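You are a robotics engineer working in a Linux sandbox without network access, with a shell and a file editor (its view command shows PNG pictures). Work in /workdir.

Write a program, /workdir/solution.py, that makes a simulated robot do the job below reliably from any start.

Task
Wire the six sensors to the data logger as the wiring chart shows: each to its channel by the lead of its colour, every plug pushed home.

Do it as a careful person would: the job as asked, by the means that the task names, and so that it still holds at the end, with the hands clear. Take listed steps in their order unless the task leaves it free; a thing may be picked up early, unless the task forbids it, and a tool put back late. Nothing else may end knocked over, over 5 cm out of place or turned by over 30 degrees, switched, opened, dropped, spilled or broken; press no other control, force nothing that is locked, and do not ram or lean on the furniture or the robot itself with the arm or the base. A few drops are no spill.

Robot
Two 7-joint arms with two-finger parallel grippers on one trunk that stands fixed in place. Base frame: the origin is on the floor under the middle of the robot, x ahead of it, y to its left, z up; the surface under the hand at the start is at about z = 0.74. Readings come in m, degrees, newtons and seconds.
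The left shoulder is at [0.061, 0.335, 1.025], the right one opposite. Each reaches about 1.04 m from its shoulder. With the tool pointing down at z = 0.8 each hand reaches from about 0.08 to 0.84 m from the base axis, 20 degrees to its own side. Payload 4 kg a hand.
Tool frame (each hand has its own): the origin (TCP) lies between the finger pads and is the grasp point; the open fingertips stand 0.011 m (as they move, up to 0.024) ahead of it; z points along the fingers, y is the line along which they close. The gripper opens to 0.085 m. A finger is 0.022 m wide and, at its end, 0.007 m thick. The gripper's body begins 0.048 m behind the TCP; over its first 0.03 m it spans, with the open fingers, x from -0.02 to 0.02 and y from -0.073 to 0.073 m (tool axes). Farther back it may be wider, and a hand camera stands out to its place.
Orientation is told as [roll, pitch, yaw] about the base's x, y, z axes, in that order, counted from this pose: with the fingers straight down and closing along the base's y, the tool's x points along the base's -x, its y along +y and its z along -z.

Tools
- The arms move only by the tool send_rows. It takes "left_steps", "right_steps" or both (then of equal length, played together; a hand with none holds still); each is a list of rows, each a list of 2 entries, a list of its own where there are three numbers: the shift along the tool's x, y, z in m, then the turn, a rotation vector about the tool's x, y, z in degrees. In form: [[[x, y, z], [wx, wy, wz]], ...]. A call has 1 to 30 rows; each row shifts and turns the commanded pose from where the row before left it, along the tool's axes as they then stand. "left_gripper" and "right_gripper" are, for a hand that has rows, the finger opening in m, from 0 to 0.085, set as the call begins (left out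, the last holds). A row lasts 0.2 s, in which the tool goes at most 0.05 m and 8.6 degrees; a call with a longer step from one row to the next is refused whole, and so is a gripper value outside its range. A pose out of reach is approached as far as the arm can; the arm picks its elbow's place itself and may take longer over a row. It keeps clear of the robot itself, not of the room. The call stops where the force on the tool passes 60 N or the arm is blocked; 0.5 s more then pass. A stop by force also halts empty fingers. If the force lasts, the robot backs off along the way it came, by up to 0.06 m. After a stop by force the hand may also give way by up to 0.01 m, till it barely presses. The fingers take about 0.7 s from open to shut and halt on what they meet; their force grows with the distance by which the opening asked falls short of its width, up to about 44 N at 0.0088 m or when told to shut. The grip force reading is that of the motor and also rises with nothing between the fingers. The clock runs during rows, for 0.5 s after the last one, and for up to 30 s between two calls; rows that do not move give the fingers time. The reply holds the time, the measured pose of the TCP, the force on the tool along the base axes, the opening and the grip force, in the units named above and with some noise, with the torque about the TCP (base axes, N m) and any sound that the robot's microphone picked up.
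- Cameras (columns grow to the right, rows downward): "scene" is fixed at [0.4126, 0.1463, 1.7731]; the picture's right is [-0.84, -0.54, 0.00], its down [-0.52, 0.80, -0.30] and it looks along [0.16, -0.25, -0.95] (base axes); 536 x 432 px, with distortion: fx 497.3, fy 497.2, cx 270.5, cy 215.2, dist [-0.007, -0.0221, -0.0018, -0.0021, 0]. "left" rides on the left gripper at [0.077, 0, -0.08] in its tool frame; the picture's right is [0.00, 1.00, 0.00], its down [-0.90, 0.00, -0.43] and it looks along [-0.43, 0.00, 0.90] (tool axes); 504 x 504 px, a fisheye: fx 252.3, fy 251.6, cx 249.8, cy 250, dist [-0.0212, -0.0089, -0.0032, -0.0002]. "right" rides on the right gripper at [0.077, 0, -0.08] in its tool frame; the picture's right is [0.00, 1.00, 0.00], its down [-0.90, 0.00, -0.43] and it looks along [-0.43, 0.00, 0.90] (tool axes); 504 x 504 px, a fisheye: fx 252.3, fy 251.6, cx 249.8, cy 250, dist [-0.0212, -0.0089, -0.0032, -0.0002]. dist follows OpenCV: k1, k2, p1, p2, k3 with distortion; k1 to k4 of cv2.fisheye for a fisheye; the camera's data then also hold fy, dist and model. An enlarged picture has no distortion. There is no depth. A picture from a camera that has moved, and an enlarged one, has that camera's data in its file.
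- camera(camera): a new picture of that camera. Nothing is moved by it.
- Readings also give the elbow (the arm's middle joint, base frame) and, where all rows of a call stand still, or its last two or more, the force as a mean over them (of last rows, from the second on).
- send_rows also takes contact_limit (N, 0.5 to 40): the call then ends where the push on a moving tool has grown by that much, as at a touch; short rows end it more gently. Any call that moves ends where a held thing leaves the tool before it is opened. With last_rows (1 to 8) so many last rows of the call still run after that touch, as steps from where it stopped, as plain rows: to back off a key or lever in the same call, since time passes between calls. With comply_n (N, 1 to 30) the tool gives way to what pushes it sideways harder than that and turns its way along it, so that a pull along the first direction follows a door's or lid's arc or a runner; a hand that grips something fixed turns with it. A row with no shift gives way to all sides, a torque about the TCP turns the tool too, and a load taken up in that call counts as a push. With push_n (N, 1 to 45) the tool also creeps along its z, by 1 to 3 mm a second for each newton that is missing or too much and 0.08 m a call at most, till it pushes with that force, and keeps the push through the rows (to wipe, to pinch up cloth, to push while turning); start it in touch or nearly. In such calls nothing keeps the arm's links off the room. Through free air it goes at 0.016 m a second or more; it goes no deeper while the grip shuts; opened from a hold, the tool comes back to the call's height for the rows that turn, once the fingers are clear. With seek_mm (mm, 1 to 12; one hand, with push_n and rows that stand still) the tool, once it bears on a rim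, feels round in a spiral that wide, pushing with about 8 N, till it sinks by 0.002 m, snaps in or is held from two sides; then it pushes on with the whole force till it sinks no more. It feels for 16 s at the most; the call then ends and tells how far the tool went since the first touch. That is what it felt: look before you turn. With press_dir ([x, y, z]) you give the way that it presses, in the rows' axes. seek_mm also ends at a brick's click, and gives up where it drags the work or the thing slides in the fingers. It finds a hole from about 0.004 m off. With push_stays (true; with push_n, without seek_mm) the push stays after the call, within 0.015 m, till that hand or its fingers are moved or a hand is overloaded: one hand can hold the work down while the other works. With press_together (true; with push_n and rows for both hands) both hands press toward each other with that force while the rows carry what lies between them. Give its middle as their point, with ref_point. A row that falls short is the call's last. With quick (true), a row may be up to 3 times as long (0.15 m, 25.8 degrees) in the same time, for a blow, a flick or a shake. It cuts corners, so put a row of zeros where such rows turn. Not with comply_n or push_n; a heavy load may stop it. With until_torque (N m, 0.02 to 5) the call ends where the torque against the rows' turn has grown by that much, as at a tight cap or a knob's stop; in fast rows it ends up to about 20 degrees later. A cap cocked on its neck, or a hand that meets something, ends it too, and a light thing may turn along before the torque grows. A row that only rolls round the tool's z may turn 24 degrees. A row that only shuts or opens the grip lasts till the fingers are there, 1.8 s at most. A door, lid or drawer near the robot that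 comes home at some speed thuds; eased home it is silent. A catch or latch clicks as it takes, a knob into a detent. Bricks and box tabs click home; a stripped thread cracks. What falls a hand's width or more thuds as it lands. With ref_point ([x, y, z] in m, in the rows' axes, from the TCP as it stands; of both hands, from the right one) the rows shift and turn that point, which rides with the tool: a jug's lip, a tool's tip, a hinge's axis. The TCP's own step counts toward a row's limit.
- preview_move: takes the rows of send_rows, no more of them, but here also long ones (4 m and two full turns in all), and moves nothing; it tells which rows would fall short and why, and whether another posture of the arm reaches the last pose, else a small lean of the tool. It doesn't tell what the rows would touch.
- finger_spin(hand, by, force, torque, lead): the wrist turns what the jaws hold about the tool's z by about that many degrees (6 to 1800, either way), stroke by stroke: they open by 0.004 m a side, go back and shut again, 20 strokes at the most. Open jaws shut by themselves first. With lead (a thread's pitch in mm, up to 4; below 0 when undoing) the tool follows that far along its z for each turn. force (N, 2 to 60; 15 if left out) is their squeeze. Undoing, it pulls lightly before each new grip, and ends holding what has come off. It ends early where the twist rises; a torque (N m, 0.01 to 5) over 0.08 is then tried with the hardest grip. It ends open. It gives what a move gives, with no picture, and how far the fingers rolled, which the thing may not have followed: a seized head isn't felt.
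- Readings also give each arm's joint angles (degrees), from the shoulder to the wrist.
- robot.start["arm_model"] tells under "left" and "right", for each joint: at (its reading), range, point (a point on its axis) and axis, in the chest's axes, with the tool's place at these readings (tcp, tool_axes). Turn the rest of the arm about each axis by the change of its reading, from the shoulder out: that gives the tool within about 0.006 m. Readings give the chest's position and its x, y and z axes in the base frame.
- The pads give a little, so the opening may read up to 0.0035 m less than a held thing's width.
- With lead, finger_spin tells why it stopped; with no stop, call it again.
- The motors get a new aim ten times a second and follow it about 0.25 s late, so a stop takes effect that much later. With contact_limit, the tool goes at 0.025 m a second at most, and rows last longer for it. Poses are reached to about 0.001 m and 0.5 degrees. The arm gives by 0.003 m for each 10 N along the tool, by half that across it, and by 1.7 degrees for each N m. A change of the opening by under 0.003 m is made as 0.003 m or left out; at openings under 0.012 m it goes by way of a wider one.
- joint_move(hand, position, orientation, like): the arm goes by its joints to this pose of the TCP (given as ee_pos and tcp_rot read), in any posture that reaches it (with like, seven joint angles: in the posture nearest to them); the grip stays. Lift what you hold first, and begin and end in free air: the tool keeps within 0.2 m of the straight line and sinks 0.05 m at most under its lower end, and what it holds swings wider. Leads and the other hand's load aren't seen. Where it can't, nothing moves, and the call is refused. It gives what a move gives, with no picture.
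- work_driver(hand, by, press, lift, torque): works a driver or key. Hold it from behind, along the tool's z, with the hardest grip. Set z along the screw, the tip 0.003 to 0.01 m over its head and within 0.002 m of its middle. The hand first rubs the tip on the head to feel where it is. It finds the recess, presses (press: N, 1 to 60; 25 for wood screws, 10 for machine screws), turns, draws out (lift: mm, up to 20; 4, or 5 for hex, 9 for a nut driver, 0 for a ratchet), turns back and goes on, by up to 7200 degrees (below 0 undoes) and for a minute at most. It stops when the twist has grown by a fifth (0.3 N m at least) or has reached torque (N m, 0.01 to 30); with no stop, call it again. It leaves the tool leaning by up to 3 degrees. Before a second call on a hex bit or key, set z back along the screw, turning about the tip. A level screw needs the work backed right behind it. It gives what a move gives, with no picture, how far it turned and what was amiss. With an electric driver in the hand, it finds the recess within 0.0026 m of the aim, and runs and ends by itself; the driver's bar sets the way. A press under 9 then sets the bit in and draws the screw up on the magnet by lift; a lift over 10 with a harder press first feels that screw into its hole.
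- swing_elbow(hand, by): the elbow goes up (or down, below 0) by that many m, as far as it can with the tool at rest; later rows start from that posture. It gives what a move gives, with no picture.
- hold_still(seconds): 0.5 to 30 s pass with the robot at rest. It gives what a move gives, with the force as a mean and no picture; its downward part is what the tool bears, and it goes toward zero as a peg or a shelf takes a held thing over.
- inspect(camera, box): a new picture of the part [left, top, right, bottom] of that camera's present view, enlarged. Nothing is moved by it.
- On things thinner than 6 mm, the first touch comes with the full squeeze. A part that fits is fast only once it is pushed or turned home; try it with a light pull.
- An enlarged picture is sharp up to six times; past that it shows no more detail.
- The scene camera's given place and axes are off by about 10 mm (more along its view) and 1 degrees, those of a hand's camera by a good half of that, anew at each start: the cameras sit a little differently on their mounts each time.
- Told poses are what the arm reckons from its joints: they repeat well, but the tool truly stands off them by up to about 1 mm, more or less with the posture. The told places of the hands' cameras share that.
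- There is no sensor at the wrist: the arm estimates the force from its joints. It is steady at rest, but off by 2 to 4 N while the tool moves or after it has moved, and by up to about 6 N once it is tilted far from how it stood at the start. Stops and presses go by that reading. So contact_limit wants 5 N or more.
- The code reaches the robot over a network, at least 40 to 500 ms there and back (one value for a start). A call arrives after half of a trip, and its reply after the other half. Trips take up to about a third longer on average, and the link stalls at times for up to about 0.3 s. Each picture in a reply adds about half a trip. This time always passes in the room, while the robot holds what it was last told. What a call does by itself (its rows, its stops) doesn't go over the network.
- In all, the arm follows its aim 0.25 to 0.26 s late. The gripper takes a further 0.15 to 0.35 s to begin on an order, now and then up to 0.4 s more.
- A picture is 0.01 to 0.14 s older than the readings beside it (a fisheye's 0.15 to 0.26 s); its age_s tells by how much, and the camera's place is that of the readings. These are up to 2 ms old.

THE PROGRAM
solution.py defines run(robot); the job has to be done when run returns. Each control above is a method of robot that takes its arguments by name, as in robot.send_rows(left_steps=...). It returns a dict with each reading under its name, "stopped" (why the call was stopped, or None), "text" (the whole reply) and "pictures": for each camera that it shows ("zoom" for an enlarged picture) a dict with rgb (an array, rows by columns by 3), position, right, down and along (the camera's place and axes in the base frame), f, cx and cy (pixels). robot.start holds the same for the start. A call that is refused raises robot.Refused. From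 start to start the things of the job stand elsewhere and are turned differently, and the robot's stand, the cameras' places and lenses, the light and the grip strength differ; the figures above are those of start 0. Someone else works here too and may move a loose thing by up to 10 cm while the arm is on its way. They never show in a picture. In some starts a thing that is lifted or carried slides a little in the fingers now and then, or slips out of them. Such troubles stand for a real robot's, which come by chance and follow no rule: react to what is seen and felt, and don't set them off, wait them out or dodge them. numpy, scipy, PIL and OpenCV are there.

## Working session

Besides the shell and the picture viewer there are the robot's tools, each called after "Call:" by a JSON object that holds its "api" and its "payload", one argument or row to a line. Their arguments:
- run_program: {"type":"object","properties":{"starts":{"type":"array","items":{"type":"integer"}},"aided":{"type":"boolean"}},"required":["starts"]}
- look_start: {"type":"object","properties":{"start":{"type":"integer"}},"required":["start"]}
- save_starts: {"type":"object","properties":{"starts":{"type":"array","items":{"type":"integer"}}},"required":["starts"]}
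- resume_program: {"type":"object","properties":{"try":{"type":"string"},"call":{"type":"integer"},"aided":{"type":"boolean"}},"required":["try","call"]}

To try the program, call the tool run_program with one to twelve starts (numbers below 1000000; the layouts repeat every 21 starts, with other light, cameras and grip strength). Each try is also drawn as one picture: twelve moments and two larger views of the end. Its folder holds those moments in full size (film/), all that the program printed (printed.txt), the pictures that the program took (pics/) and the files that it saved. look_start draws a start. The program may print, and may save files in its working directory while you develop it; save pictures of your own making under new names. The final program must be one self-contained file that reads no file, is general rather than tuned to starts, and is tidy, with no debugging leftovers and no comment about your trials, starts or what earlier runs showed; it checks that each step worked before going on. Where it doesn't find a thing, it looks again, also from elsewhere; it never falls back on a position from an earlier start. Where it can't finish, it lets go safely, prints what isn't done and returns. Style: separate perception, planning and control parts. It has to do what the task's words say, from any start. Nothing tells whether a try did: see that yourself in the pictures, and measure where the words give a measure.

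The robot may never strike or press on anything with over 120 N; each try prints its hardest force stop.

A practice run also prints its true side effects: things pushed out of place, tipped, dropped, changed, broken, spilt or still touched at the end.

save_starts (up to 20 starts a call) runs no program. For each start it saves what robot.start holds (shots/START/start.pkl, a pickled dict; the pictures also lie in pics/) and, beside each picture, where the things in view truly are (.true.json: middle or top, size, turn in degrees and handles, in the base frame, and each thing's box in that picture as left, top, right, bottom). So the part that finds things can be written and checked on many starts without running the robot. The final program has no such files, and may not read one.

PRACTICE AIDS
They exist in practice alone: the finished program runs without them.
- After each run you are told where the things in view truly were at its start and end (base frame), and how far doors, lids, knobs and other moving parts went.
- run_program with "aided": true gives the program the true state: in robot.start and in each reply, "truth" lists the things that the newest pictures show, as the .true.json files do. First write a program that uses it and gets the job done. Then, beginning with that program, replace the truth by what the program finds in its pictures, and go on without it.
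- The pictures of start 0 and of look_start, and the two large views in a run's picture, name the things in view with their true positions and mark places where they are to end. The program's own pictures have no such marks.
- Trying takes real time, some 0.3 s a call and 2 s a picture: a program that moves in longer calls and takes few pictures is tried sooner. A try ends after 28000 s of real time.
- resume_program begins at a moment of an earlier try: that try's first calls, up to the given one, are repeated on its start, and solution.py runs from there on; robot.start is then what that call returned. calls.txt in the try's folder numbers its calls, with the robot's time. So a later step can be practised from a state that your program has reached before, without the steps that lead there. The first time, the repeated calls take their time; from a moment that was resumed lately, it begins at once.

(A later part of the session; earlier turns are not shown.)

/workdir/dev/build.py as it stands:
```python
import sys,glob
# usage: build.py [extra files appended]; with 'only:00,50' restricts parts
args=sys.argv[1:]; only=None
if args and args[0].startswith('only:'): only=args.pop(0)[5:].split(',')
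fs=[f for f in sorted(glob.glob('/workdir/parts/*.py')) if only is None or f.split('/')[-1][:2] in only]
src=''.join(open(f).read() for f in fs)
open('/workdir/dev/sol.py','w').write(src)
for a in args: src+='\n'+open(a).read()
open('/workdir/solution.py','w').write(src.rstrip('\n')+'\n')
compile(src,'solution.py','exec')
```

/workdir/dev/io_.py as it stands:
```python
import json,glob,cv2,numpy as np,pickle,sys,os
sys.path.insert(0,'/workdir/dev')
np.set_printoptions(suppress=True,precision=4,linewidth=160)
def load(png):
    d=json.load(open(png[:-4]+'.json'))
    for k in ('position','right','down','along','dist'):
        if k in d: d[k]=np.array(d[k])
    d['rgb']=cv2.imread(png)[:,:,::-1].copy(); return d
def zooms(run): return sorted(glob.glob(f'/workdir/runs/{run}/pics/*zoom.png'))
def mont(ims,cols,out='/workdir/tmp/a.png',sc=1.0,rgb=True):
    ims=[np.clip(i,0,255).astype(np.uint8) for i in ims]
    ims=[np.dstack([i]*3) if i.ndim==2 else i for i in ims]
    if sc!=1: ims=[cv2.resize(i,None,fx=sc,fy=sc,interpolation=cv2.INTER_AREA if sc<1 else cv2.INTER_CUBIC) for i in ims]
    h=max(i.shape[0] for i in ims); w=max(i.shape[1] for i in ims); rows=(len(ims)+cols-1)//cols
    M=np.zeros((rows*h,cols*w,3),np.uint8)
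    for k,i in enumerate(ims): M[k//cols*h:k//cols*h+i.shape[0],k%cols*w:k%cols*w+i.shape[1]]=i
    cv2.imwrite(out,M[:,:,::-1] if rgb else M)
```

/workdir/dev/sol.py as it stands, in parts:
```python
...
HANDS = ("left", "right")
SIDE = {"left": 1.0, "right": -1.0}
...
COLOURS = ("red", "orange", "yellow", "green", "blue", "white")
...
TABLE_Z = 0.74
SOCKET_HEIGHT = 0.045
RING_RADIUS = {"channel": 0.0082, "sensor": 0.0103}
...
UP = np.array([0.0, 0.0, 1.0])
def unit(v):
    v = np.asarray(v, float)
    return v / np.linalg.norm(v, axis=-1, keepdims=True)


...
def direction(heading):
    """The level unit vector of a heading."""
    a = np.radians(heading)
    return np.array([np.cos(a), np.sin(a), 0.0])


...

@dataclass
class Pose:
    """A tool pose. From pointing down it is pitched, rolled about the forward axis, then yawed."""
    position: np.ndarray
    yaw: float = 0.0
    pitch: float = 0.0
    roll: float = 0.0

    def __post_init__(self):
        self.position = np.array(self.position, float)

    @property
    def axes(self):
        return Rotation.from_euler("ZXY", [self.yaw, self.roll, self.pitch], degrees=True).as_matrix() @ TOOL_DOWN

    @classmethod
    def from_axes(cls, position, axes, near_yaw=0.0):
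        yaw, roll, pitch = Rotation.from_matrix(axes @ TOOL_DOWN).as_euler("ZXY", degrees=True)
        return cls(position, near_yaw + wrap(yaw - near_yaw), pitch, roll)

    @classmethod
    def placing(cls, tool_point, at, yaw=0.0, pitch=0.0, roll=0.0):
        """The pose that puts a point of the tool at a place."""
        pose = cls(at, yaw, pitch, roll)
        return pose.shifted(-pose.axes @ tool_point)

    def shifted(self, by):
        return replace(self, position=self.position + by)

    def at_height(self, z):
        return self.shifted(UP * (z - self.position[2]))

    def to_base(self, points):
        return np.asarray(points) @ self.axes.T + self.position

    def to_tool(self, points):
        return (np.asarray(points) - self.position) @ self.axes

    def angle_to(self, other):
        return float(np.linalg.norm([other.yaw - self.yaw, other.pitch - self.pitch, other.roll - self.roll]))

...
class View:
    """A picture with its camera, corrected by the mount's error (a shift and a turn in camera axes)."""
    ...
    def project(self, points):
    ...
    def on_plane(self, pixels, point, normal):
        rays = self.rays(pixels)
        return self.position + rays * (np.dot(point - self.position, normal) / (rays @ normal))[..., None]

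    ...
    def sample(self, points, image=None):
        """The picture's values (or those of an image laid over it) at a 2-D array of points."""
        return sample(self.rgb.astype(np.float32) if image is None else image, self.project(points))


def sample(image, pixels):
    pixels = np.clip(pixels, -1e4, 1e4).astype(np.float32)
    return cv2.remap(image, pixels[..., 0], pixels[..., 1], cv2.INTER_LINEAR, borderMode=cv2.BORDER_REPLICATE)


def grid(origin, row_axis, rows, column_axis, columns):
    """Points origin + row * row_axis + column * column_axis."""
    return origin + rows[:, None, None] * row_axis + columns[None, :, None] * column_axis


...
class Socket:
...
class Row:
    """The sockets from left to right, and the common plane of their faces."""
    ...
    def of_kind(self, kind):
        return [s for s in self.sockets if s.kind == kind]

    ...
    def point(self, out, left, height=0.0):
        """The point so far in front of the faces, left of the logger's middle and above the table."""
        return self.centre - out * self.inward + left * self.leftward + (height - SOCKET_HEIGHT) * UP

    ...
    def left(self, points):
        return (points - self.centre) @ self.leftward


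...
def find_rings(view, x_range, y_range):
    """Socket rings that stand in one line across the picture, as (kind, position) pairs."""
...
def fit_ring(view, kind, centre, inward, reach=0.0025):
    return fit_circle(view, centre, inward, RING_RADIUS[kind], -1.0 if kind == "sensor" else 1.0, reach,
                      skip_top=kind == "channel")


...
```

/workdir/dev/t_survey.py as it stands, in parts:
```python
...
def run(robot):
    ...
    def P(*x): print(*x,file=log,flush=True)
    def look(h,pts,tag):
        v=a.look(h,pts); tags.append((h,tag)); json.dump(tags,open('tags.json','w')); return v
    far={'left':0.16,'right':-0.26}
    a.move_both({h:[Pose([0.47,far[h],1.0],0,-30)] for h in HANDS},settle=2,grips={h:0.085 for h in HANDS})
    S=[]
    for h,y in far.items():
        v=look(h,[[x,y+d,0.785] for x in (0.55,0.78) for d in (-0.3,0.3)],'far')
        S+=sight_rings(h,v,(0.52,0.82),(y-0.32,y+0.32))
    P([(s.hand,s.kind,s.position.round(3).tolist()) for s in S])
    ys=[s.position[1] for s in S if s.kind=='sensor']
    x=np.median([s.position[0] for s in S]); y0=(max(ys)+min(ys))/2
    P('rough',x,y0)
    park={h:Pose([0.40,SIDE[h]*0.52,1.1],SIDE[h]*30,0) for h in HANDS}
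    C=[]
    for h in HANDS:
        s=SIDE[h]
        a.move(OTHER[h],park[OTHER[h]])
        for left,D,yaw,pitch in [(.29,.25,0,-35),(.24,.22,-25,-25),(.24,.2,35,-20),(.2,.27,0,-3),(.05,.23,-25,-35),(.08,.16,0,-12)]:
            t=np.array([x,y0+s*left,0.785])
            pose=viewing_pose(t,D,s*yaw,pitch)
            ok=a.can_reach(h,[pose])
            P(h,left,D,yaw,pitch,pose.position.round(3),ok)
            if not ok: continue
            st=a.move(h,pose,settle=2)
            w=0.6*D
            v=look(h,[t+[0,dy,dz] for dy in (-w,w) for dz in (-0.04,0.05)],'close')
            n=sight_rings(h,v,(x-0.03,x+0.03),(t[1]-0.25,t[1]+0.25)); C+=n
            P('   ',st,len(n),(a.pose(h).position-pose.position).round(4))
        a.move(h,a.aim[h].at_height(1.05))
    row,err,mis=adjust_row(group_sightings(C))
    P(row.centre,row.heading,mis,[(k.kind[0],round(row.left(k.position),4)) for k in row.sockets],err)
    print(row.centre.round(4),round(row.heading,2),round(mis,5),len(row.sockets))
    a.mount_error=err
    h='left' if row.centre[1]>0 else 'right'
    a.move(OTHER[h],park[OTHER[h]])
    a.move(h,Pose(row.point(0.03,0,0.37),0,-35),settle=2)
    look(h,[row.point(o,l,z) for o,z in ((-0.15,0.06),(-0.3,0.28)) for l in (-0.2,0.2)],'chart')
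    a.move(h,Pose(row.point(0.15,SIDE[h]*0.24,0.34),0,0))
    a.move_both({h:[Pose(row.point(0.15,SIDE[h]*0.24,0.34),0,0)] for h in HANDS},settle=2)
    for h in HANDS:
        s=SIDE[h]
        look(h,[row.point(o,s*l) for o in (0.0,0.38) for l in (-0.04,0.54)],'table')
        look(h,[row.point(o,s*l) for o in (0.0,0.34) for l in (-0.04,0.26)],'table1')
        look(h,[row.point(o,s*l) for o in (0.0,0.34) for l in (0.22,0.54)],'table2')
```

View /workdir/tmp/a.png

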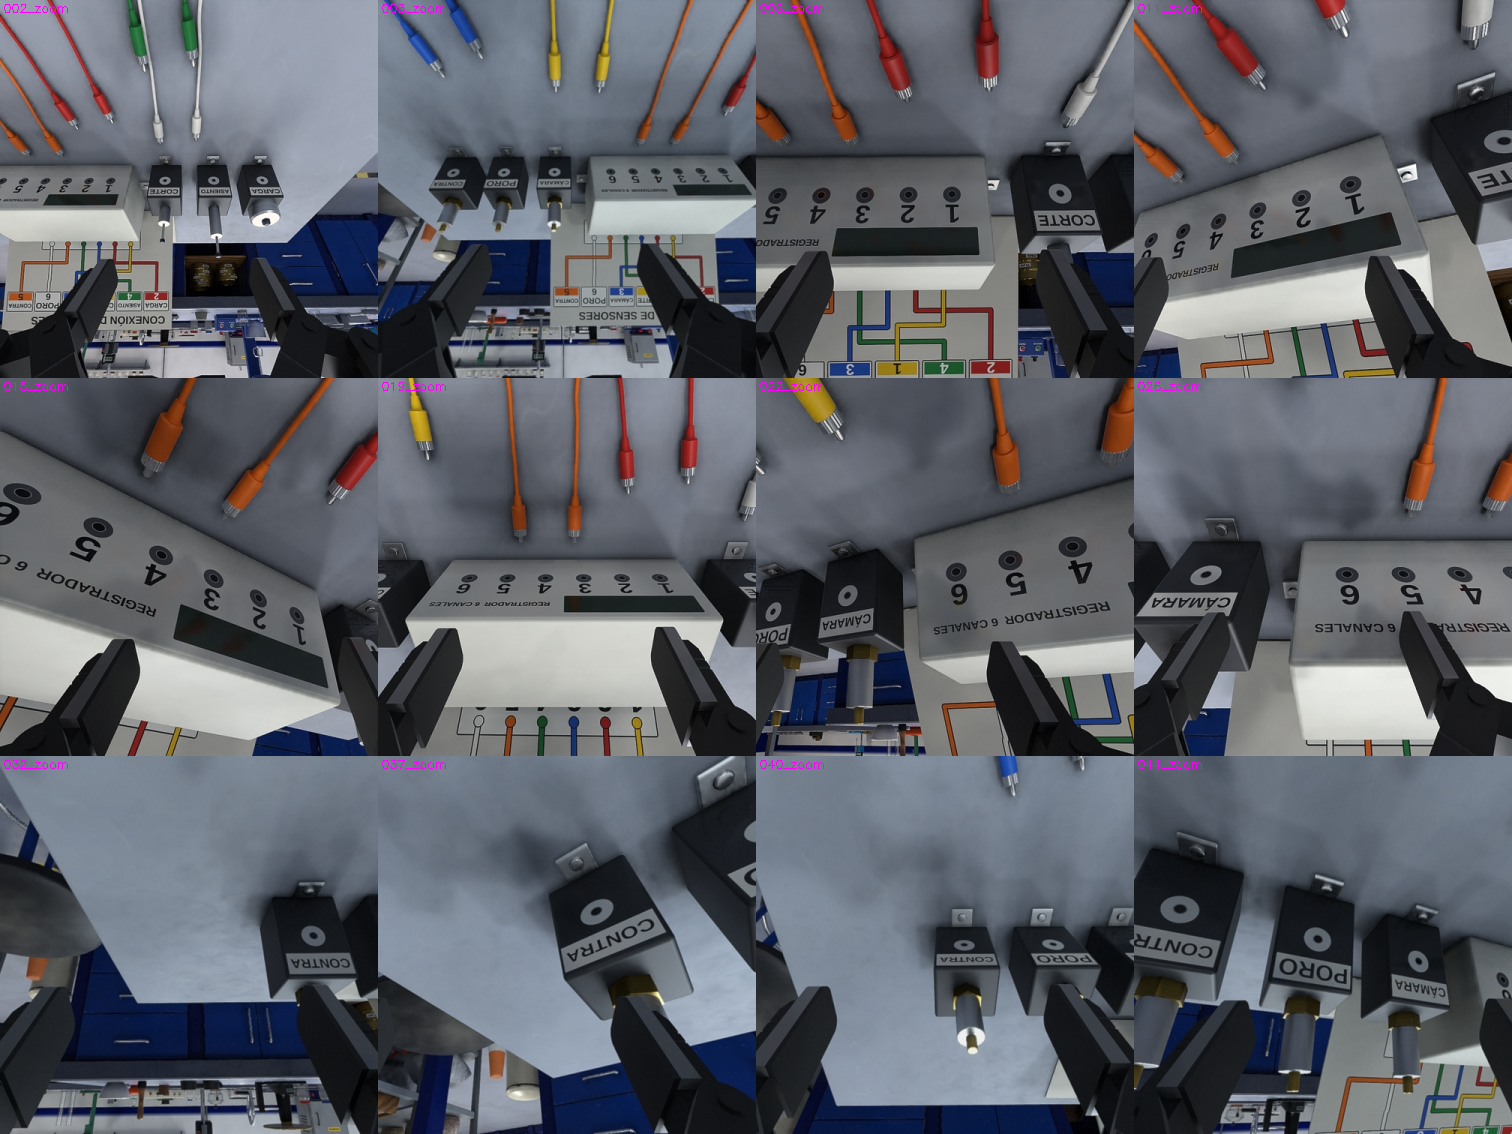

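```bash
cd /workdir && python - <<'EOF'
import re
p='parts/10_sockets.py'; s=open(p).read()
i=s.index('@dataclass\nclass Sighting')
s=s[:i]+'''@dataclass
class Sighting:
    """One ring in one picture."""
    hand: str
    picture: dict
    kind: str
    pixel: np.ndarray
    position: np.ndarray


def sight_rings(hand, view, x_range, y_range):
    sightings = []
    for kind, position in find_rings(view, x_range, y_range):
        centre, radius, support = fit_ring(view, kind, position, direction(0.0))
        if support > 0.6 and abs(radius / RING_RADIUS[kind] - 1) < 0.2:
            sightings.append(Sighting(hand, view.picture, kind, view.project(centre), centre))
    return sightings


def group_sightings(sightings, gap):
    """The sightings of each socket, from left to right. Rings seen only once are left out."""
    groups = []
    for sighting in sorted(sightings, key=lambda s: -s.position[1]):
        if groups and groups[-1][-1].position[1] - sighting.position[1] < gap:
            groups[-1].append(sighting)
        else:
            groups.append([sighting])
    return [group for group in groups if len(group) > 1]


def adjust_row(groups):
    """Solve for the row of sockets and both cameras' mount errors. Returns the row, those errors and the misfit."""
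    seen = [(i, sighting) for i, group in enumerate(groups) for sighting in group]
    rough = np.array([np.mean([s.position for s in group], axis=0) for group in groups])

    def unpack(v):
        errors = dict(zip(HANDS, v[:12].reshape(2, 6)))
        x, slope, z = v[12:15]
        return errors, np.column_stack([x + slope * v[15:], v[15:], np.full(len(groups), z)])

    def misfit(v):
        errors, places = unpack(v)
        out = []
        for i, sighting in seen:
            view = View(sighting.picture, errors[sighting.hand])
            metres_per_pixel = np.linalg.norm(places[i] - view.position) / view.focal[0]
            out.append((view.project(places[i]) - sighting.pixel) * metres_per_pixel / 0.0005)
        priors = [v[:12] / np.tile([0.005] * 3 + [0.01] * 3, 2), [(v[14] - TABLE_Z - SOCKET_HEIGHT) / 0.001]]
        return np.concatenate(out + priors)

    start = np.concatenate([np.zeros(12), [rough[:, 0].mean(), 0.0, TABLE_Z + SOCKET_HEIGHT], rough[:, 1]])
    fit = least_squares(misfit, start, x_scale=0.001, loss="soft_l1")
    errors, places = unpack(fit.x)
    kinds = [max(RING_RADIUS, key=[s.kind for s in group].count) for group in groups]
    sockets = [Socket(kind, place) for kind, place in zip(kinds, places)]
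    channels = [s.position for s in sockets if s.kind == "channel"]
    row = Row(sockets, np.mean(channels or places, axis=0), -float(np.degrees(np.arctan(fit.x[13]))))
    return row, errors, 0.0005 * float(np.sqrt(np.mean(fit.fun[:2 * len(seen)] ** 2)))


def solve_row(sightings):
    """The row and the mount errors, or None if the sightings don't give six sensors and six channels.

    The sensors stand far apart, so they are matched first; that corrects the cameras for the channels.
    """
    groups = group_sightings([s for s in sightings if s.kind == "sensor"], gap=0.035)
    if len(groups) < len(COLOURS):
        return None
    row, errors, _ = adjust_row(groups)
    corrected = [replace(s, position=View(s.picture, errors[s.hand]).on_plane(s.pixel, row.centre, row.inward))
                 for s in sightings]
    in_line = [s for s in corrected if abs(s.position[2] - row.centre[2]) < 0.004]
    row, errors, misfit = adjust_row(group_sightings(in_line, gap=0.012))
    complete = all(len(row.of_kind(kind)) == len(COLOURS) for kind in RING_RADIUS)
    return (row, errors) if complete and misfit < 0.001 else None
'''
open(p,'w').write(s)
EOF
python dev/build.py only:00,10,50
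cat > dev/t1.py <<'EOF'
from io_ import *
from sol import *
import time
for st in (1,2,3,6,7,10,14,15,16,18):
    run=f'012_start{st}'; tags=json.load(open(f'/workdir/runs/{run}/tags.json')); fs=zooms(run)
    R=[]
    for (h,t),f in zip(tags,fs):
        if t=='far':
            y={'left':.16,'right':-.26}[h]
            R+=find_rings(View(load(f)),(0.52,0.82),(y-.32,y+.32))
    print(st,[round(p[1],2).item() for k,p in R if k=='sensor'],sum(k=='channel' for k,p in R),np.median([p[0] for k,p in R]))
EOF
cd dev && python t1.py; cd ..; python - <<'EOF'
import sys; sys.path.insert(0,'dev')
from io_ import *
ims=[]
for st in (1,3,7,10,14,16,18):
    run=f'012_start{st}'; tags=json.load(open(f'/workdir/runs/{run}/tags.json')); fs=zooms(run)
    ims+=[load(f)['rgb'] for (h,t),f in zip(tags,fs) if t=='chart']
mont(ims,4,sc=.75)
EOF
```

```text
1 [0.21, 0.3, 0.11, -0.37, -0.28, -0.46] 11 0.5940000000000001
2 [0.34, 0.26, 0.17, -0.23, -0.32, -0.41] 11 0.6500000000000001
3 [0.16, 0.25, 0.34, -0.41, -0.32, -0.24] 12 0.7040000000000002
6 [0.18, 0.27, 0.37, -0.42, -0.33, -0.24] 11 0.7000000000000002
7 [0.24, 0.07, 0.16, -0.52, -0.42, -0.34, 0.06] 12 0.6010000000000001
10 [0.31, 0.22, 0.12, -0.28, -0.37, -0.46] 11 0.7070000000000002
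14 [0.07, 0.16, 0.25, -0.5, -0.41, -0.32] 11 0.5990000000000001
15 [0.08, 0.17, 0.26, -0.5, -0.41, -0.32] 10 0.7070000000000002
16 [0.3, 0.39, 0.22, -0.37, -0.28, -0.19] 11 0.6990000000000002
18 [0.17, 0.26, 0.35, -0.41, -0.32, -0.23] 12 0.7000000000000002
```

View /workdir/tmp/a.png

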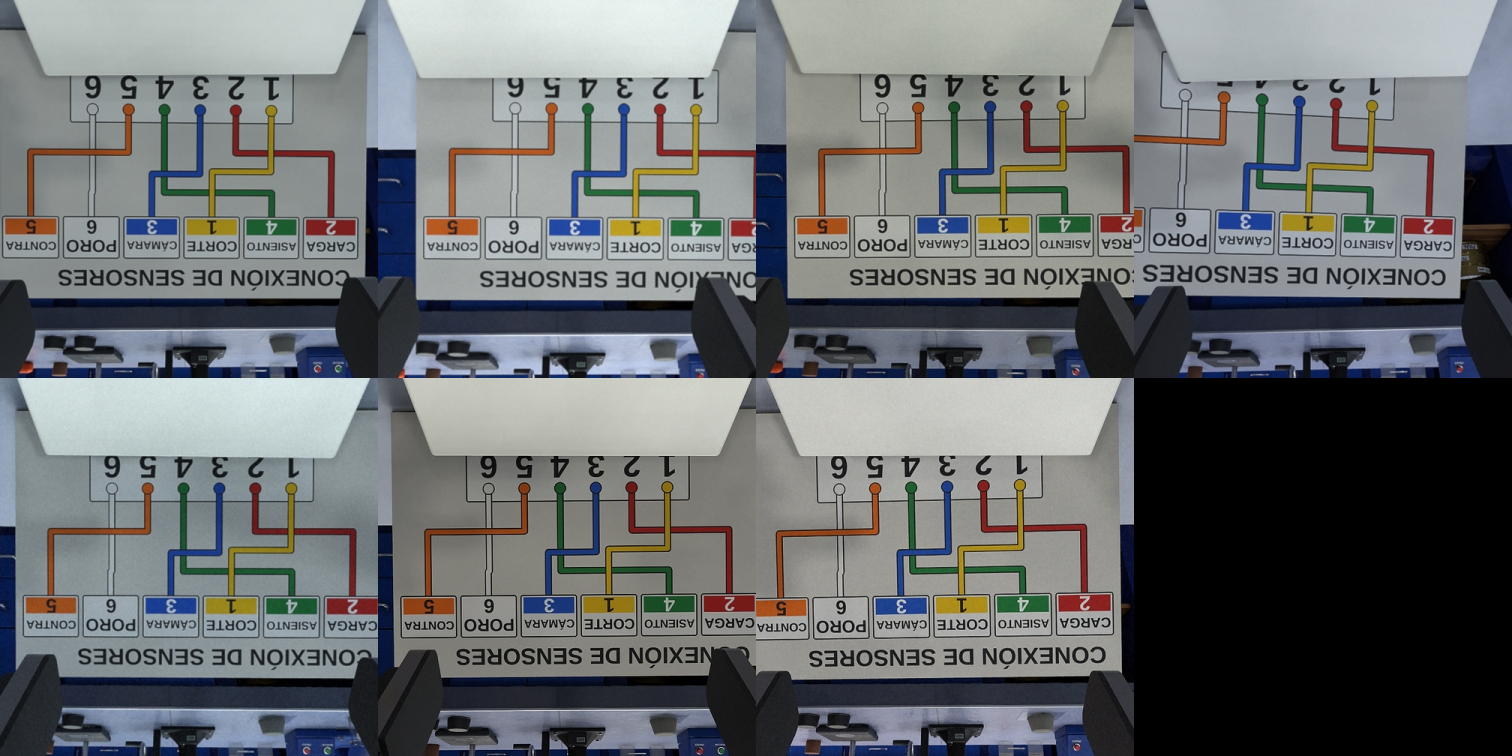

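```bash
cd /workdir && cat > dev/t2.py <<'EOF'
from io_ import *
from sol import *
def survey(run):
    tags=json.load(open(f'/workdir/runs/{run}/tags.json')); fs=zooms(run)
    pics=[(h,t,load(f)) for (h,t),f in zip(tags,fs)]
    C=[]
    x=np.median([p[0] for h,t,pic in pics if t=='far' for k,p in find_rings(View(pic),(0.52,0.82),(-.6,.5))])
    for h,t,p in pics:
        if t=='close':
            y=p['position'][1]
            C+=sight_rings(h,View(p),(x-.03,x+.03),(y-.3,y+.3))
    return pics,C,solve_row(C)
if __name__=='__main__':
  for st in (1,3,7,10,14,16,18):
    pics,C,r=survey(f'012_start{st}')
    print(st,len(C),r and (r[0].centre,r[0].heading,[round(r[0].left(s.position)*1000,1).item() for s in r[0].sockets],r[1]))
    pickle.dump((pics,C,r),open(f'/workdir/tmp/sv{st}.pkl','wb'))
EOF
cd dev && python t2.py
```

```text
1 43 None
3 28 None
7 52 None
10 33 None
14 51 None
16 52 None
18 51 None
```

```bash
cd /workdir && python - <<'EOF'
p='dev/t_survey.py'; s=open(p).read()
s=s.replace("S+=sight_rings(h,v,(0.52,0.82),(y-0.32,y+0.32))","S+=find_rings(v,(0.52,0.82),(y-0.32,y+0.32))")
s=s.replace("    P([(s.hand,s.kind,s.position.round(3).tolist()) for s in S])\n","")
s=s.replace("ys=[s.position[1] for s in S if s.kind=='sensor']","ys=[p[1] for k,p in S if k=='sensor']")
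s=s.replace("np.median([s.position[0] for s in S])","np.median([p[0] for k,p in S])")
s=s.replace("[(.29,.25,0,-35),(.24,.22,-25,-25),(.24,.2,35,-20),(.2,.27,0,-3),(.05,.23,-25,-35),(.08,.16,0,-12)]","[(.29,.25,0,-35),(.26,.23,-15,-20),(.27,.22,40,-25),(.22,.28,0,-3),(.06,.23,-25,-35),(.04,.22,15,-20)]")
s=s.replace("""    row,err,mis=adjust_row(group_sightings(C))
    P(row.centre,row.heading,mis,[(k.kind[0],round(row.left(k.position),4)) for k in row.sockets],err)
    print(row.centre.round(4),round(row.heading,2),round(mis,5),len(row.sockets))
""","""    row,err=solve_row(C)
    P(row.centre,row.heading,[(k.kind[0],round(row.left(k.position),4)) for k in row.sockets],err)
    print(row.centre.round(4),round(row.heading,2))
""")
s=s.replace("for l in (-0.2,0.2)],'chart')","for l in (-0.27,0.27)],'chart')")
open(p,'w').write(s)
EOF
python dev/build.py only:00,10,50 dev/t_survey.py
```

```text
(no output)
```

Call:
{"api": "run_program", "payload": {
  "starts": [1,2,6,7,10,15,16,18]
}}

```text
start 1: the program ran to its end; ended at 62 s after 54 calls; force stops 0; side effects: none; picture: runs/013_start1/film.png
truly, at the start (base frame, m): red lead middle [0.371, -0.01, 0.743]; red plug middle [0.49, 0.041, 0.747], turned -80.0 degrees; red plug middle [0.5, -0.018, 0.747], turned -80.0 degrees; green lead middle [0.295, 0.124, 0.742]; green plug middle [0.418, 0.166, 0.747], turned -79.0 degrees; green plug middle [0.423, 0.108, 0.747], turned -87.0 degrees; yellow lead middle [0.339, -0.24, 0.743]; yellow plug middle [0.466, -0.212, 0.747], turned -91.0 degrees; yellow plug middle [0.465, -0.272, 0.747], turned -91.0 degrees; blue lead middle [0.318, -0.437, 0.743]; blue plug middle [0.428, -0.369, 0.747], turned -71.0 degrees; blue plug middle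 [0.448, -0.425, 0.747], turned -71.0 degrees; white lead middle [0.399, 0.145, 0.743]; white plug middle [0.522, 0.176, 0.747], turned -91.0 degrees; white plug middle [0.53, 0.115, 0.747], turned -91.0 degrees; orange lead middle [0.428, -0.098, 0.743]
truly, at the end (base frame, m): red lead middle [0.371, -0.01, 0.743]; red plug middle [0.49, 0.041, 0.747], turned -80.0 degrees; red plug middle [0.5, -0.018, 0.747], turned -80.0 degrees; green lead middle [0.295, 0.124, 0.742]; green plug middle [0.418, 0.166, 0.747], turned -79.0 degrees; green plug middle [0.423, 0.108, 0.747], turned -87.0 degrees; yellow lead middle [0.339, -0.24, 0.743]; yellow plug middle [0.466, -0.212, 0.747], turned -91.0 degrees; yellow plug middle [0.465, -0.272, 0.747], turned -91.0 degrees; blue lead middle [0.318, -0.437, 0.743]; blue plug middle [0.428, -0.369, 0.747], turned -71.0 degrees; blue plug middle [0.448, -0.425, 0.747], turned -71.0 degrees; white lead middle [0.399, 0.145, 0.743]; white plug middle [0.522, 0.176, 0.747], turned -91.0 degrees; white plug middle [0.53, 0.115, 0.747], turned -91.0 degrees; orange lead middle [0.428, -0.098, 0.743]
[ 0.6048 -0.0801  0.785 ] 0.05

start 2: the program ran to its end; ended at 60 s after 54 calls; force stops 0; side effects: none; picture: runs/013_start2/film.png
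truly, at the start (base frame, m): red lead middle [0.465, 0.047, 0.743]; red plug middle [0.593, 0.07, 0.747], turned -93.0 degrees; red plug middle [0.589, 0.01, 0.747], turned -93.0 degrees; green lead middle [0.371, 0.198, 0.743]; green plug middle [0.5, 0.215, 0.747], turned -96.0 degrees; green plug middle [0.494, 0.155, 0.747], turned -96.0 degrees; yellow lead middle [0.431, -0.266, 0.745]; yellow plug middle [0.536, -0.189, 0.747], turned -69.0 degrees; yellow plug middle [0.559, -0.245, 0.747], turned -68.0 degrees; blue lead middle [0.419, -0.303, 0.746]; blue plug middle [0.547, -0.315, 0.747], turned -102.0 degrees; blue plug middle [0.53, -0.374, 0.747], turned -110.0 degrees; white lead middle [0.466, 0.187, 0.744]; white plug middle [0.592, 0.21, 0.747], turned -92.0 degrees; white plug middle [0.59, 0.15, 0.747], turned -92.0 degrees; orange lead middle [0.474, -0.09, 0.743]
truly, at the end (base frame, m): red lead middle [0.465, 0.047, 0.743]; red plug middle [0.593, 0.07, 0.747], turned -93.0 degrees; red plug middle [0.589, 0.01, 0.747], turned -93.0 degrees; green lead middle [0.371, 0.198, 0.743]; green plug middle [0.5, 0.215, 0.747], turned -96.0 degrees; green plug middle [0.494, 0.155, 0.747], turned -96.0 degrees; yellow lead middle [0.431, -0.266, 0.745]; yellow plug middle [0.536, -0.189, 0.747], turned -69.0 degrees; yellow plug middle [0.559, -0.245, 0.747], turned -68.0 degrees; blue lead middle [0.419, -0.303, 0.746]; blue plug middle [0.547, -0.315, 0.747], turned -102.0 degrees; blue plug middle [0.53, -0.374, 0.747], turned -110.0 degrees; white lead middle [0.466, 0.187, 0.744]; white plug middle [0.592, 0.21, 0.747], turned -92.0 degrees; white plug middle [0.59, 0.15, 0.747], turned -92.0 degrees; orange lead middle [0.474, -0.09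, 0.743]
[ 0.6548 -0.03    0.7854] 0.03

start 6: the program ran to its end; ended at 60 s after 54 calls; force stops 0; side effects: none; picture: runs/013_start6/film.png
truly, at the start (base frame, m): red lead middle [0.49, 0.005, 0.743]; red plug middle [0.613, 0.047, 0.747], turned -85.0 degrees; red plug middle [0.619, -0.013, 0.747], turned -85.0 degrees; green lead middle [0.488, 0.329, 0.743]; green plug middle [0.617, 0.348, 0.747], turned -95.0 degrees; green plug middle [0.612, 0.288, 0.747], turned -95.0 degrees; yellow lead middle [0.421, -0.129, 0.744]; yellow plug middle [0.544, -0.088, 0.747], turned -84.0 degrees; yellow plug middle [0.55, -0.145, 0.747], turned -90.0 degrees; blue lead middle [0.419, -0.207, 0.743]; blue plug middle [0.548, -0.225, 0.747], turned -105.0 degrees; blue plug middle [0.525, -0.28, 0.747], turned -112.0 degrees; white lead middle [0.469, 0.142, 0.743]; white plug middle [0.577, 0.215, 0.747], turned -69.0 degrees; white plug middle [0.598, 0.159, 0.747], turned -69.0 degrees; orange lead middle [0.526, -0.117, 0.744]
truly, at the end (base frame, m): red lead middle [0.49, 0.005, 0.743]; red plug middle [0.613, 0.047, 0.747], turned -85.0 degrees; red plug middle [0.619, -0.013, 0.747], turned -85.0 degrees; green lead middle [0.488, 0.329, 0.743]; green plug middle [0.617, 0.348, 0.747], turned -95.0 degrees; green plug middle [0.612, 0.288, 0.747], turned -95.0 degrees; yellow lead middle [0.421, -0.129, 0.744]; yellow plug middle [0.544, -0.088, 0.747], turned -84.0 degrees; yellow plug middle [0.55, -0.145, 0.747], turned -90.0 degrees; blue lead middle [0.419, -0.207, 0.743]; blue plug middle [0.548, -0.225, 0.747], turned -105.0 degrees; blue plug middle [0.525, -0.28, 0.747], turned -112.0 degrees; white lead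 middle [0.469, 0.142, 0.743]; white plug middle [0.577, 0.215, 0.747], turned -69.0 degrees; white plug middle [0.598, 0.159, 0.747], turned -69.0 degrees; orange lead middle [0.526, -0.117, 0.744]
[ 0.7053 -0.0308  0.7853] -0.05

start 7: the program ran to its end; ended at 54 s after 54 calls; force stops 0; side effects: none; picture: runs/013_start7/film.png
truly, at the start (base frame, m): red lead middle [0.384, -0.162, 0.744]; red plug middle [0.466, -0.077, 0.747], turned -65.0 degrees; red plug middle [0.515, -0.113, 0.747], turned -61.0 degrees; green lead middle [0.306, 0.117, 0.742]; green plug middle [0.435, 0.131, 0.747], turned -97.0 degrees; green plug middle [0.428, 0.071, 0.747], turned -97.0 degrees; yellow lead middle [0.306, -0.209, 0.742]; yellow plug middle [0.432, -0.21, 0.747], turned -99.0 degrees; yellow plug middle [0.428, -0.258, 0.747], turned -100.0 degrees; blue lead middle [0.368, -0.427, 0.743]; blue plug middle [0.498, -0.437, 0.747], turned -108.0 degrees; blue plug middle [0.479, -0.495, 0.747], turned -108.0 degrees; white lead middle [0.411, -0.01, 0.743]; white plug middle [0.521, 0.059, 0.747], turned -71.0 degrees; white plug middle [0.54, 0.002, 0.747], turned -71.0 degrees; orange lead middle [0.407, -0.202, 0.745]
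truly, at the end (base frame, m): red lead middle [0.384, -0.162, 0.744]; red plug middle [0.466, -0.077, 0.747], turned -65.0 degrees; red plug middle [0.515, -0.113, 0.747], turned -61.0 degrees; green lead middle [0.306, 0.117, 0.742]; green plug middle [0.435, 0.131, 0.747], turned -97.0 degrees; green plug middle [0.428, 0.071, 0.747], turned -97.0 degrees; yellow lead middle [0.306, -0.209, 0.742]; yellow plug middle [0.432, -0.21, 0.747], turned -99.0 degrees; yellow plug middle [0.428, -0.258, 0.747], turned -100.0 degrees; blue lead middle [0.368, -0.427, 0.743]; blue plug middle [0.498, -0.437, 0.747], turned -108.0 degrees; blue plug middle [0.479, -0.495, 0.747], turned -108.0 degrees; white lead middle [0.411, -0.01, 0.743]; white plug middle [0.521, 0.059, 0.747], turned -71.0 degrees; white plug middle [0.54, 0.002, 0.747], turned -71.0 degrees; orange lead middle [0.407, -0.202, 0.745]
[ 0.6056 -0.1302  0.785 ] 0.01

start 10: the program ran to its end; ended at 58 s after 54 calls; force stops 0; side effects: none; picture: runs/013_start10/film.png
truly, at the start (base frame, m): red lead middle [0.449, -0.013, 0.745]; red plug middle [0.561, 0.02, 0.747], turned 114.0 degrees; red plug middle [0.578, -0.033, 0.747], turned 79.0 degrees; green lead middle [0.464, 0.226, 0.743]; green plug middle [0.579, 0.286, 0.747], turned -76.0 degrees; green plug middle [0.594, 0.228, 0.747], turned -76.0 degrees; yellow lead middle [0.457, -0.285, 0.743]; yellow plug middle [0.568, -0.218, 0.747], turned -72.0 degrees; yellow plug middle [0.587, -0.275, 0.747], turned -72.0 degrees; blue lead middle [0.434, -0.437, 0.743]; blue plug middle [0.533, -0.353, 0.747], turned -63.0 degrees; blue plug middle [0.561, -0.406, 0.747], turned -63.0 degrees; white lead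 middle [0.484, 0.073, 0.743]; white plug middle [0.604, 0.125, 0.747], turned -80.0 degrees; white plug middle [0.614, 0.065, 0.747], turned -80.0 degrees; orange lead middle [0.457, -0.121, 0.743]
truly, at the end (base frame, m): red lead middle [0.449, -0.013, 0.745]; red plug middle [0.561, 0.02, 0.747], turned 114.0 degrees; red plug middle [0.578, -0.033, 0.747], turned 79.0 degrees; green lead middle [0.464, 0.226, 0.743]; green plug middle [0.579, 0.286, 0.747], turned -76.0 degrees; green plug middle [0.594, 0.228, 0.747], turned -76.0 degrees; yellow lead middle [0.457, -0.285, 0.743]; yellow plug middle [0.568, -0.218, 0.747], turned -72.0 degrees; yellow plug middle [0.587, -0.275, 0.747], turned -72.0 degrees; blue lead middle [0.434, -0.437, 0.743]; blue plug middle [0.533, -0.353, 0.747], turned -63.0 degrees; blue plug middle [0.561, -0.406, 0.747], turned -63.0 degrees; white lead middle [0.484, 0.073, 0.743]; white plug middle [0.604, 0.125, 0.747], turned -80.0 degrees; white plug middle [0.614, 0.065, 0.747], turned -80.0 degrees; orange lead middle [0.457, -0.121, 0.743]
[ 0.706  -0.0784  0.7865] 0.03

start 15: the program ran to its end; ended at 57 s after 54 calls; force stops 0; side effects: none; picture: runs/013_start15/film.png
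truly, at the start (base frame, m): red lead middle [0.473, -0.057, 0.743]; red plug middle [0.603, -0.054, 0.747], turned -102.0 degrees; red plug middle [0.591, -0.113, 0.747], turned -102.0 degrees; green lead middle [0.501, 0.116, 0.744]; green plug middle [0.613, 0.19, 0.747], turned -66.0 degrees; green plug middle [0.624, 0.135, 0.747], turned -65.0 degrees; yellow lead middle [0.441, -0.248, 0.743]; yellow plug middle [0.567, -0.279, 0.747], turned -117.0 degrees; yellow plug middle [0.54, -0.332, 0.747], turned -117.0 degrees; blue lead middle [0.475, -0.405, 0.743]; blue plug middle [0.603, -0.429, 0.747], turned -114.0 degrees; blue plug middle [0.578, -0.484, 0.747], turned -114.0 degrees; white lead middle [0.505, 0.052, 0.744]; white plug middle [0.631, 0.084, 0.747], turned -85.0 degrees; white plug middle [0.633, 0.027, 0.747], turned -90.0 degrees; orange lead middle [0.456, -0.145, 0.743]
truly, at the end (base frame, m): red lead middle [0.473, -0.057, 0.743]; red plug middle [0.603, -0.054, 0.747], turned -102.0 degrees; red plug middle [0.591, -0.113, 0.747], turned -102.0 degrees; green lead middle [0.501, 0.116, 0.744]; green plug middle [0.613, 0.19, 0.747], turned -66.0 degrees; green plug middle [0.624, 0.135, 0.747], turned -65.0 degrees; yellow lead middle [0.441, -0.248, 0.743]; yellow plug middle [0.567, -0.279, 0.747], turned -117.0 degrees; yellow plug middle [0.54, -0.332, 0.747], turned -117.0 degrees; blue lead middle [0.475, -0.405, 0.743]; blue plug middle [0.603, -0.429, 0.747], turned -114.0 degrees; blue plug middle [0.578, -0.484, 0.747], turned -114.0 degrees; white lead middle [0.505, 0.052, 0.744]; white plug middle [0.631, 0.084, 0.747], turned -85.0 degrees; white plug middle [0.633, 0.027, 0.747], turned -90.0 degrees; orange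 lead middle [0.456, -0.145, 0.743]
[ 0.7053 -0.129   0.786 ] -0.04

start 16: the program ran to its end; ended at 72 s after 54 calls; force stops 0; side effects: none; picture: runs/013_start16/film.png
truly, at the start (base frame, m): red lead middle [0.523, 0.179, 0.743]; red plug middle [0.64, 0.122, 0.747], turned -130.0 degrees; red plug middle [0.602, 0.076, 0.747], turned -130.0 degrees; green lead middle [0.397, 0.243, 0.742]; green plug middle [0.526, 0.261, 0.747], turned -95.0 degrees; green plug middle [0.521, 0.201, 0.747], turned -95.0 degrees; yellow lead middle [0.53, -0.103, 0.743]; yellow plug middle [0.653, -0.14, 0.747], turned -127.0 degrees; yellow plug middle [0.625, -0.194, 0.747], turned -119.0 degrees; blue lead middle [0.497, -0.266, 0.743]; blue plug middle [0.627, -0.27, 0.747], turned -105.0 degrees; blue plug middle [0.612, -0.328, 0.747], turned -105.0 degrees; white lead middle [0.498, 0.225, 0.745]; white plug middle [0.631, 0.237, 0.747], turned -103.0 degrees; white plug middle [0.617, 0.178, 0.747], turned -103.0 degrees; orange lead middle [0.484, -0.024, 0.744]
truly, at the end (base frame, m): red lead middle [0.523, 0.179, 0.743]; red plug middle [0.64, 0.122, 0.747], turned -130.0 degrees; red plug middle [0.602, 0.076, 0.747], turned -130.0 degrees; green lead middle [0.397, 0.243, 0.742]; green plug middle [0.526, 0.261, 0.747], turned -95.0 degrees; green plug middle [0.521, 0.201, 0.747], turned -95.0 degrees; yellow lead middle [0.53, -0.103, 0.743]; yellow plug middle [0.653, -0.14, 0.747], turned -127.0 degrees; yellow plug middle [0.625, -0.194, 0.747], turned -119.0 degrees; blue lead middle [0.497, -0.266, 0.743]; blue plug middle [0.627, -0.27, 0.747], turned -105.0 degrees; blue plug middle [0.612, -0.328, 0.747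], turned -105.0 degrees; white lead middle [0.498, 0.225, 0.745]; white plug middle [0.631, 0.237, 0.747], turned -103.0 degrees; white plug middle [0.617, 0.178, 0.747], turned -103.0 degrees; orange lead middle [0.484, -0.024, 0.744]
[0.7052 0.0196 0.7856] -0.13

start 18: the program ran to its end; ended at 80 s after 54 calls; force stops 0; side effects: none; picture: runs/013_start18/film.png
truly, at the start (base frame, m): red lead middle [0.514, 0.09, 0.748]; red plug middle [0.633, 0.055, 0.747], turned -115.0 degrees; red plug middle [0.608, 0.0, 0.747], turned -115.0 degrees; green lead middle [0.488, 0.266, 0.743]; green plug middle [0.617, 0.284, 0.747], turned -95.0 degrees; green plug middle [0.612, 0.224, 0.747], turned -95.0 degrees; yellow lead middle [0.451, -0.201, 0.743]; yellow plug middle [0.577, -0.169, 0.747], turned -89.0 degrees; yellow plug middle [0.578, -0.23, 0.747], turned -89.0 degrees; blue lead middle [0.459, -0.396, 0.743]; blue plug middle [0.573, -0.335, 0.747], turned -75.0 degrees; blue plug middle [0.589, -0.393, 0.747], turned -75.0 degrees; white lead middle [0.422, 0.087, 0.743]; white plug middle [0.536, 0.15, 0.747], turned -75.0 degrees; white plug middle [0.552, 0.092, 0.747], turned -75.0 degrees; orange lead middle [0.523, -0.045, 0.743]
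truly, at the end (base frame, m): red lead middle [0.514, 0.09, 0.748]; red plug middle [0.633, 0.055, 0.747], turned -115.0 degrees; red plug middle [0.608, 0.0, 0.747], turned -115.0 degrees; green lead middle [0.488, 0.266, 0.743]; green plug middle [0.617, 0.284, 0.747], turned -95.0 degrees; green plug middle [0.612, 0.224, 0.747], turned -95.0 degrees; yellow lead middle [0.451, -0.201, 0.743]; yellow plug middle [0.577, -0.169, 0.747], turned -89.0 degrees; yellow plug middle [0.578, -0.23, 0.747], turned -89.0 degrees; blue lead middle [0.459, -0.396, 0.743]; blue plug middle [0.573, -0.335, 0.747], turned -75.0 degrees; blue plug middle [0.589, -0.393, 0.747], turned -75.0 degrees; white lead middle [0.422, 0.087, 0.743]; white plug middle [0.536, 0.15, 0.747], turned -75.0 degrees; white plug middle [0.552, 0.092, 0.747], turned -75.0 degrees; orange lead middle [0.523, -0.045, 0.743]
[ 0.705  -0.0299  0.785 ] -0.02
```

```bash
cd /workdir
sed -i "s/for st in (1,3,7,10,14,16,18)/for st in (1,2,6,7,10,15,16,18)/; s/012_start/013_start/; s/,r\[1\]))/))/" dev/t2.py && cd dev && python t2.py && python - <<'EOF'
from io_ import *
from sol import *
ims=[]
for st in (1,15,16):
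    pics,C,(row,err)=pickle.load(open(f'/workdir/tmp/sv{st}.pkl','rb'))
    for s in row.of_kind('sensor'):
        c=[x for x in C if x.kind=='sensor' and abs(x.position[1]-s.position[1])<.03]
        best=max(c,key=lambda x:unit(s.position-x.picture['position'])@row.inward)
        v=View(best.picture,err[best.hand])
        g=grid(s.position,UP,np.arange(0.04,-0.015,-0.0004),row.leftward,np.arange(.04,-.04,-.0004))
        ims.append(v.sample(g))
mont(ims,6)
EOF
```

```text
1 54 (array([ 0.6048, -0.0801,  0.785 ]), 0.04841094610056443, [379.6, 289.8, 199.8, 100.1, 60.1, 20.1, -20.0, -60.1, -100.1, -200.0, -290.0, -380.0])
2 56 (array([ 0.6548, -0.03  ,  0.7854]), 0.026297564157036015, [380.3, 290.4, 200.1, 100.1, 60.1, 20.1, -20.0, -60.1, -100.1, -199.9, -289.9, -379.9])
6 56 (array([ 0.7053, -0.0308,  0.7852]), -0.04788265709908513, [381.0, 290.7, 200.6, 100.4, 60.3, 20.1, -20.2, -60.3, -100.3, -200.0, -290.3, -380.1])
7 52 (array([ 0.6056, -0.1302,  0.785 ]), 0.014592311163218274, [380.1, 290.1, 200.1, 100.1, 60.0, 20.0, -20.0, -60.0, -100.0, -200.0, -290.0, -380.0])
10 54 (array([ 0.706 , -0.0784,  0.7865]), 0.03290353166135533, [380.2, 290.1, 200.2, 100.0, 60.1, 20.0, -20.0, -60.1, -100.1, -200.0, -289.9, -379.9])
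15 51 (array([ 0.7053, -0.129 ,  0.7861]), -0.030269185416336473, [379.9, 290.0, 199.9, 99.9, 59.9, 20.0, -19.9, -60.0, -99.9, -199.8, -289.4, -379.1])
16 56 (array([0.7052, 0.0196, 0.7856]), -0.13098182837958966, [380.2, 290.2, 200.1, 100.1, 60.0, 20.0, -20.0, -60.1, -100.1, -200.1, -289.9, -379.8])
18 53 (array([ 0.705 , -0.0299,  0.785 ]), -0.022028485816200746, [380.1, 290.2, 200.1, 100.2, 60.1, 20.0, -20.0, -60.1, -100.1, -200.2, -290.0, -379.9])
```

View /workdir/tmp/a.png

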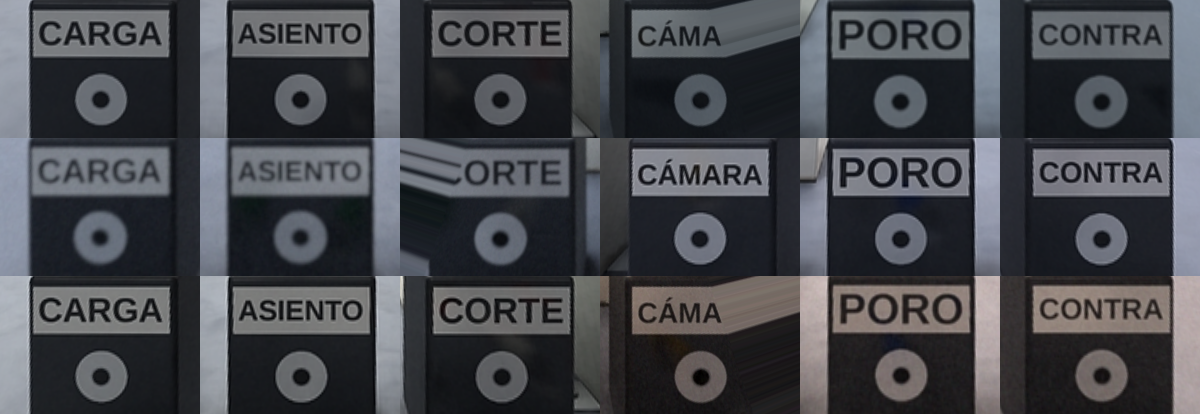

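```bash
cd /workdir/dev && cat > t3.py <<'EOF'
from io_ import *
from sol import *
from scipy.signal import find_peaks
def hc(n):
    a=n[...,0]-(n[...,1]+n[...,2])/2; b=.866*(n[...,1]-n[...,2])
    return np.degrees(np.arctan2(b,a)),np.hypot(a,b)
ims=[]
for st in (1,2,6,7,10,15,16,18):
    pics,C,(row,err)=pickle.load(open(f'/workdir/tmp/sv{st}.pkl','rb'))
    for h,t,p in pics:
        if t not in('chart','table'): continue
        v=View(p,err[h])
        if t=='chart': im=v.rgb[80:380,130:370].astype(np.float32)
        else:
            s=SIDE[h]
            im=v.sample(grid(row.point(0,0,0.004),-row.inward,np.arange(0.02,0.33,.001),row.leftward,np.arange(.55,-.05,-.001) if s>0 else np.arange(.05,-.55,-.001)))
        bg=np.median(im.reshape(-1,3),axis=0); n=im/bg
        H,Cc=hc(n); m=Cc>0.4
        hist=ndimage.gaussian_filter1d(np.histogram(H[m],np.arange(-180,181))[0].astype(float),2)
        pk=find_peaks(hist,height=5,prominence=4)[0]-180
        print(st,h[0],t,bg,[(int(k),round(float(np.percentile(Cc[m&(abs(H-k)<8)],80)),2)) for k in pk])
        if t=='table': ims.append(im)
mont(ims[:4]+ims[10:14],2,sc=1.2)
EOF
python t3.py
```

```text
1 r chart [145. 151. 150.] [(-137, 0.67), (0, 0.66), (19, 0.73), (47, 0.85)]
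1 l table [152.1792 157.8867 171.9062] [(1, 0.8), (19, 0.86), (131, 0.45)]
1 r table [126.6045 137.9082 153.3828] [(-139, 0.66), (1, 0.73), (17, 0.84), (44, 0.96)]
2 r chart [137. 137. 137.] [(-136, 0.69), (0, 0.68), (18, 0.74), (47, 0.87)]
2 l table [165.2188 166.5737 180.125 ] [(1, 0.62), (18, 0.68), (130, 0.46)]
2 r table [146.7188 154.     168.5625] [(-140, 0.64), (1, 0.64), (19, 0.73), (46, 0.94)]
6 r chart [159. 166. 165.] [(-137, 0.69), (-1, 0.58), (20, 0.74), (48, 0.86)]
6 l table [162.7495 177.3281 198.4062] [(0, 0.62), (17, 0.66)]
6 r table [152.0547 170.75   194.3945] [(-140, 0.66), (1, 0.68), (18, 0.75), (45, 0.98)]
7 r chart [150. 151. 142.] [(-137, 0.69), (0, 0.67), (20, 0.76), (48, 0.86)]
7 l table [123.54   130.0156 138.7539] [(1, 0.84), (19, 0.96), (45, 1.08), (130, 0.46)]
7 r table [125.4688 132.0137 140.8633] [(-139, 0.69), (2, 0.85), (18, 0.93), (44, 1.06)]
10 r chart [135. 139. 144.] [(-137, 0.69), (-1, 0.68), (19, 0.76), (48, 0.86)]
10 l table [131.2725 143.1875 164.1167] [(1, 0.87), (20, 1.01), (131, 0.47)]
10 r table [106.6406 114.6328 133.2891] [(-138, 0.66), (0, 0.83), (17, 0.94), (44, 1.01)]
15 r chart [156. 156. 160.] [(-137, 0.68), (-1, 0.67), (19, 0.73), (48, 0.86)]
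15 l table [145.2295 152.1094 171.1992] [(0, 0.72), (17, 0.82), (130, 0.43)]
15 r table [132.3652 137.0703 154.9043] [(-140, 0.65), (1, 0.82), (20, 0.98), (45, 1.04)]
16 l chart [132. 130. 123.] [(-136, 0.7), (0, 0.64), (20, 0.74), (48, 0.88)]
16 l table [152.813  157.9883 167.4375] [(2, 0.71), (22, 0.95), (130, 0.47)]
16 r table [141.9375 131.3281 131.9531] [(-138, 0.62), (19, 0.85), (45, 0.83)]
18 r chart [181. 179. 173.] [(-137, 0.68), (0, 0.62), (20, 0.74), (48, 0.85)]
18 l table [174.     189.5117 209.5312] [(1, 0.71), (19, 0.79), (129, 0.43)]
18 r table [137.6909 142.2979 155.3945] [(-140, 0.67), (1, 0.8), (19, 0.86), (46, 1.01)]
```

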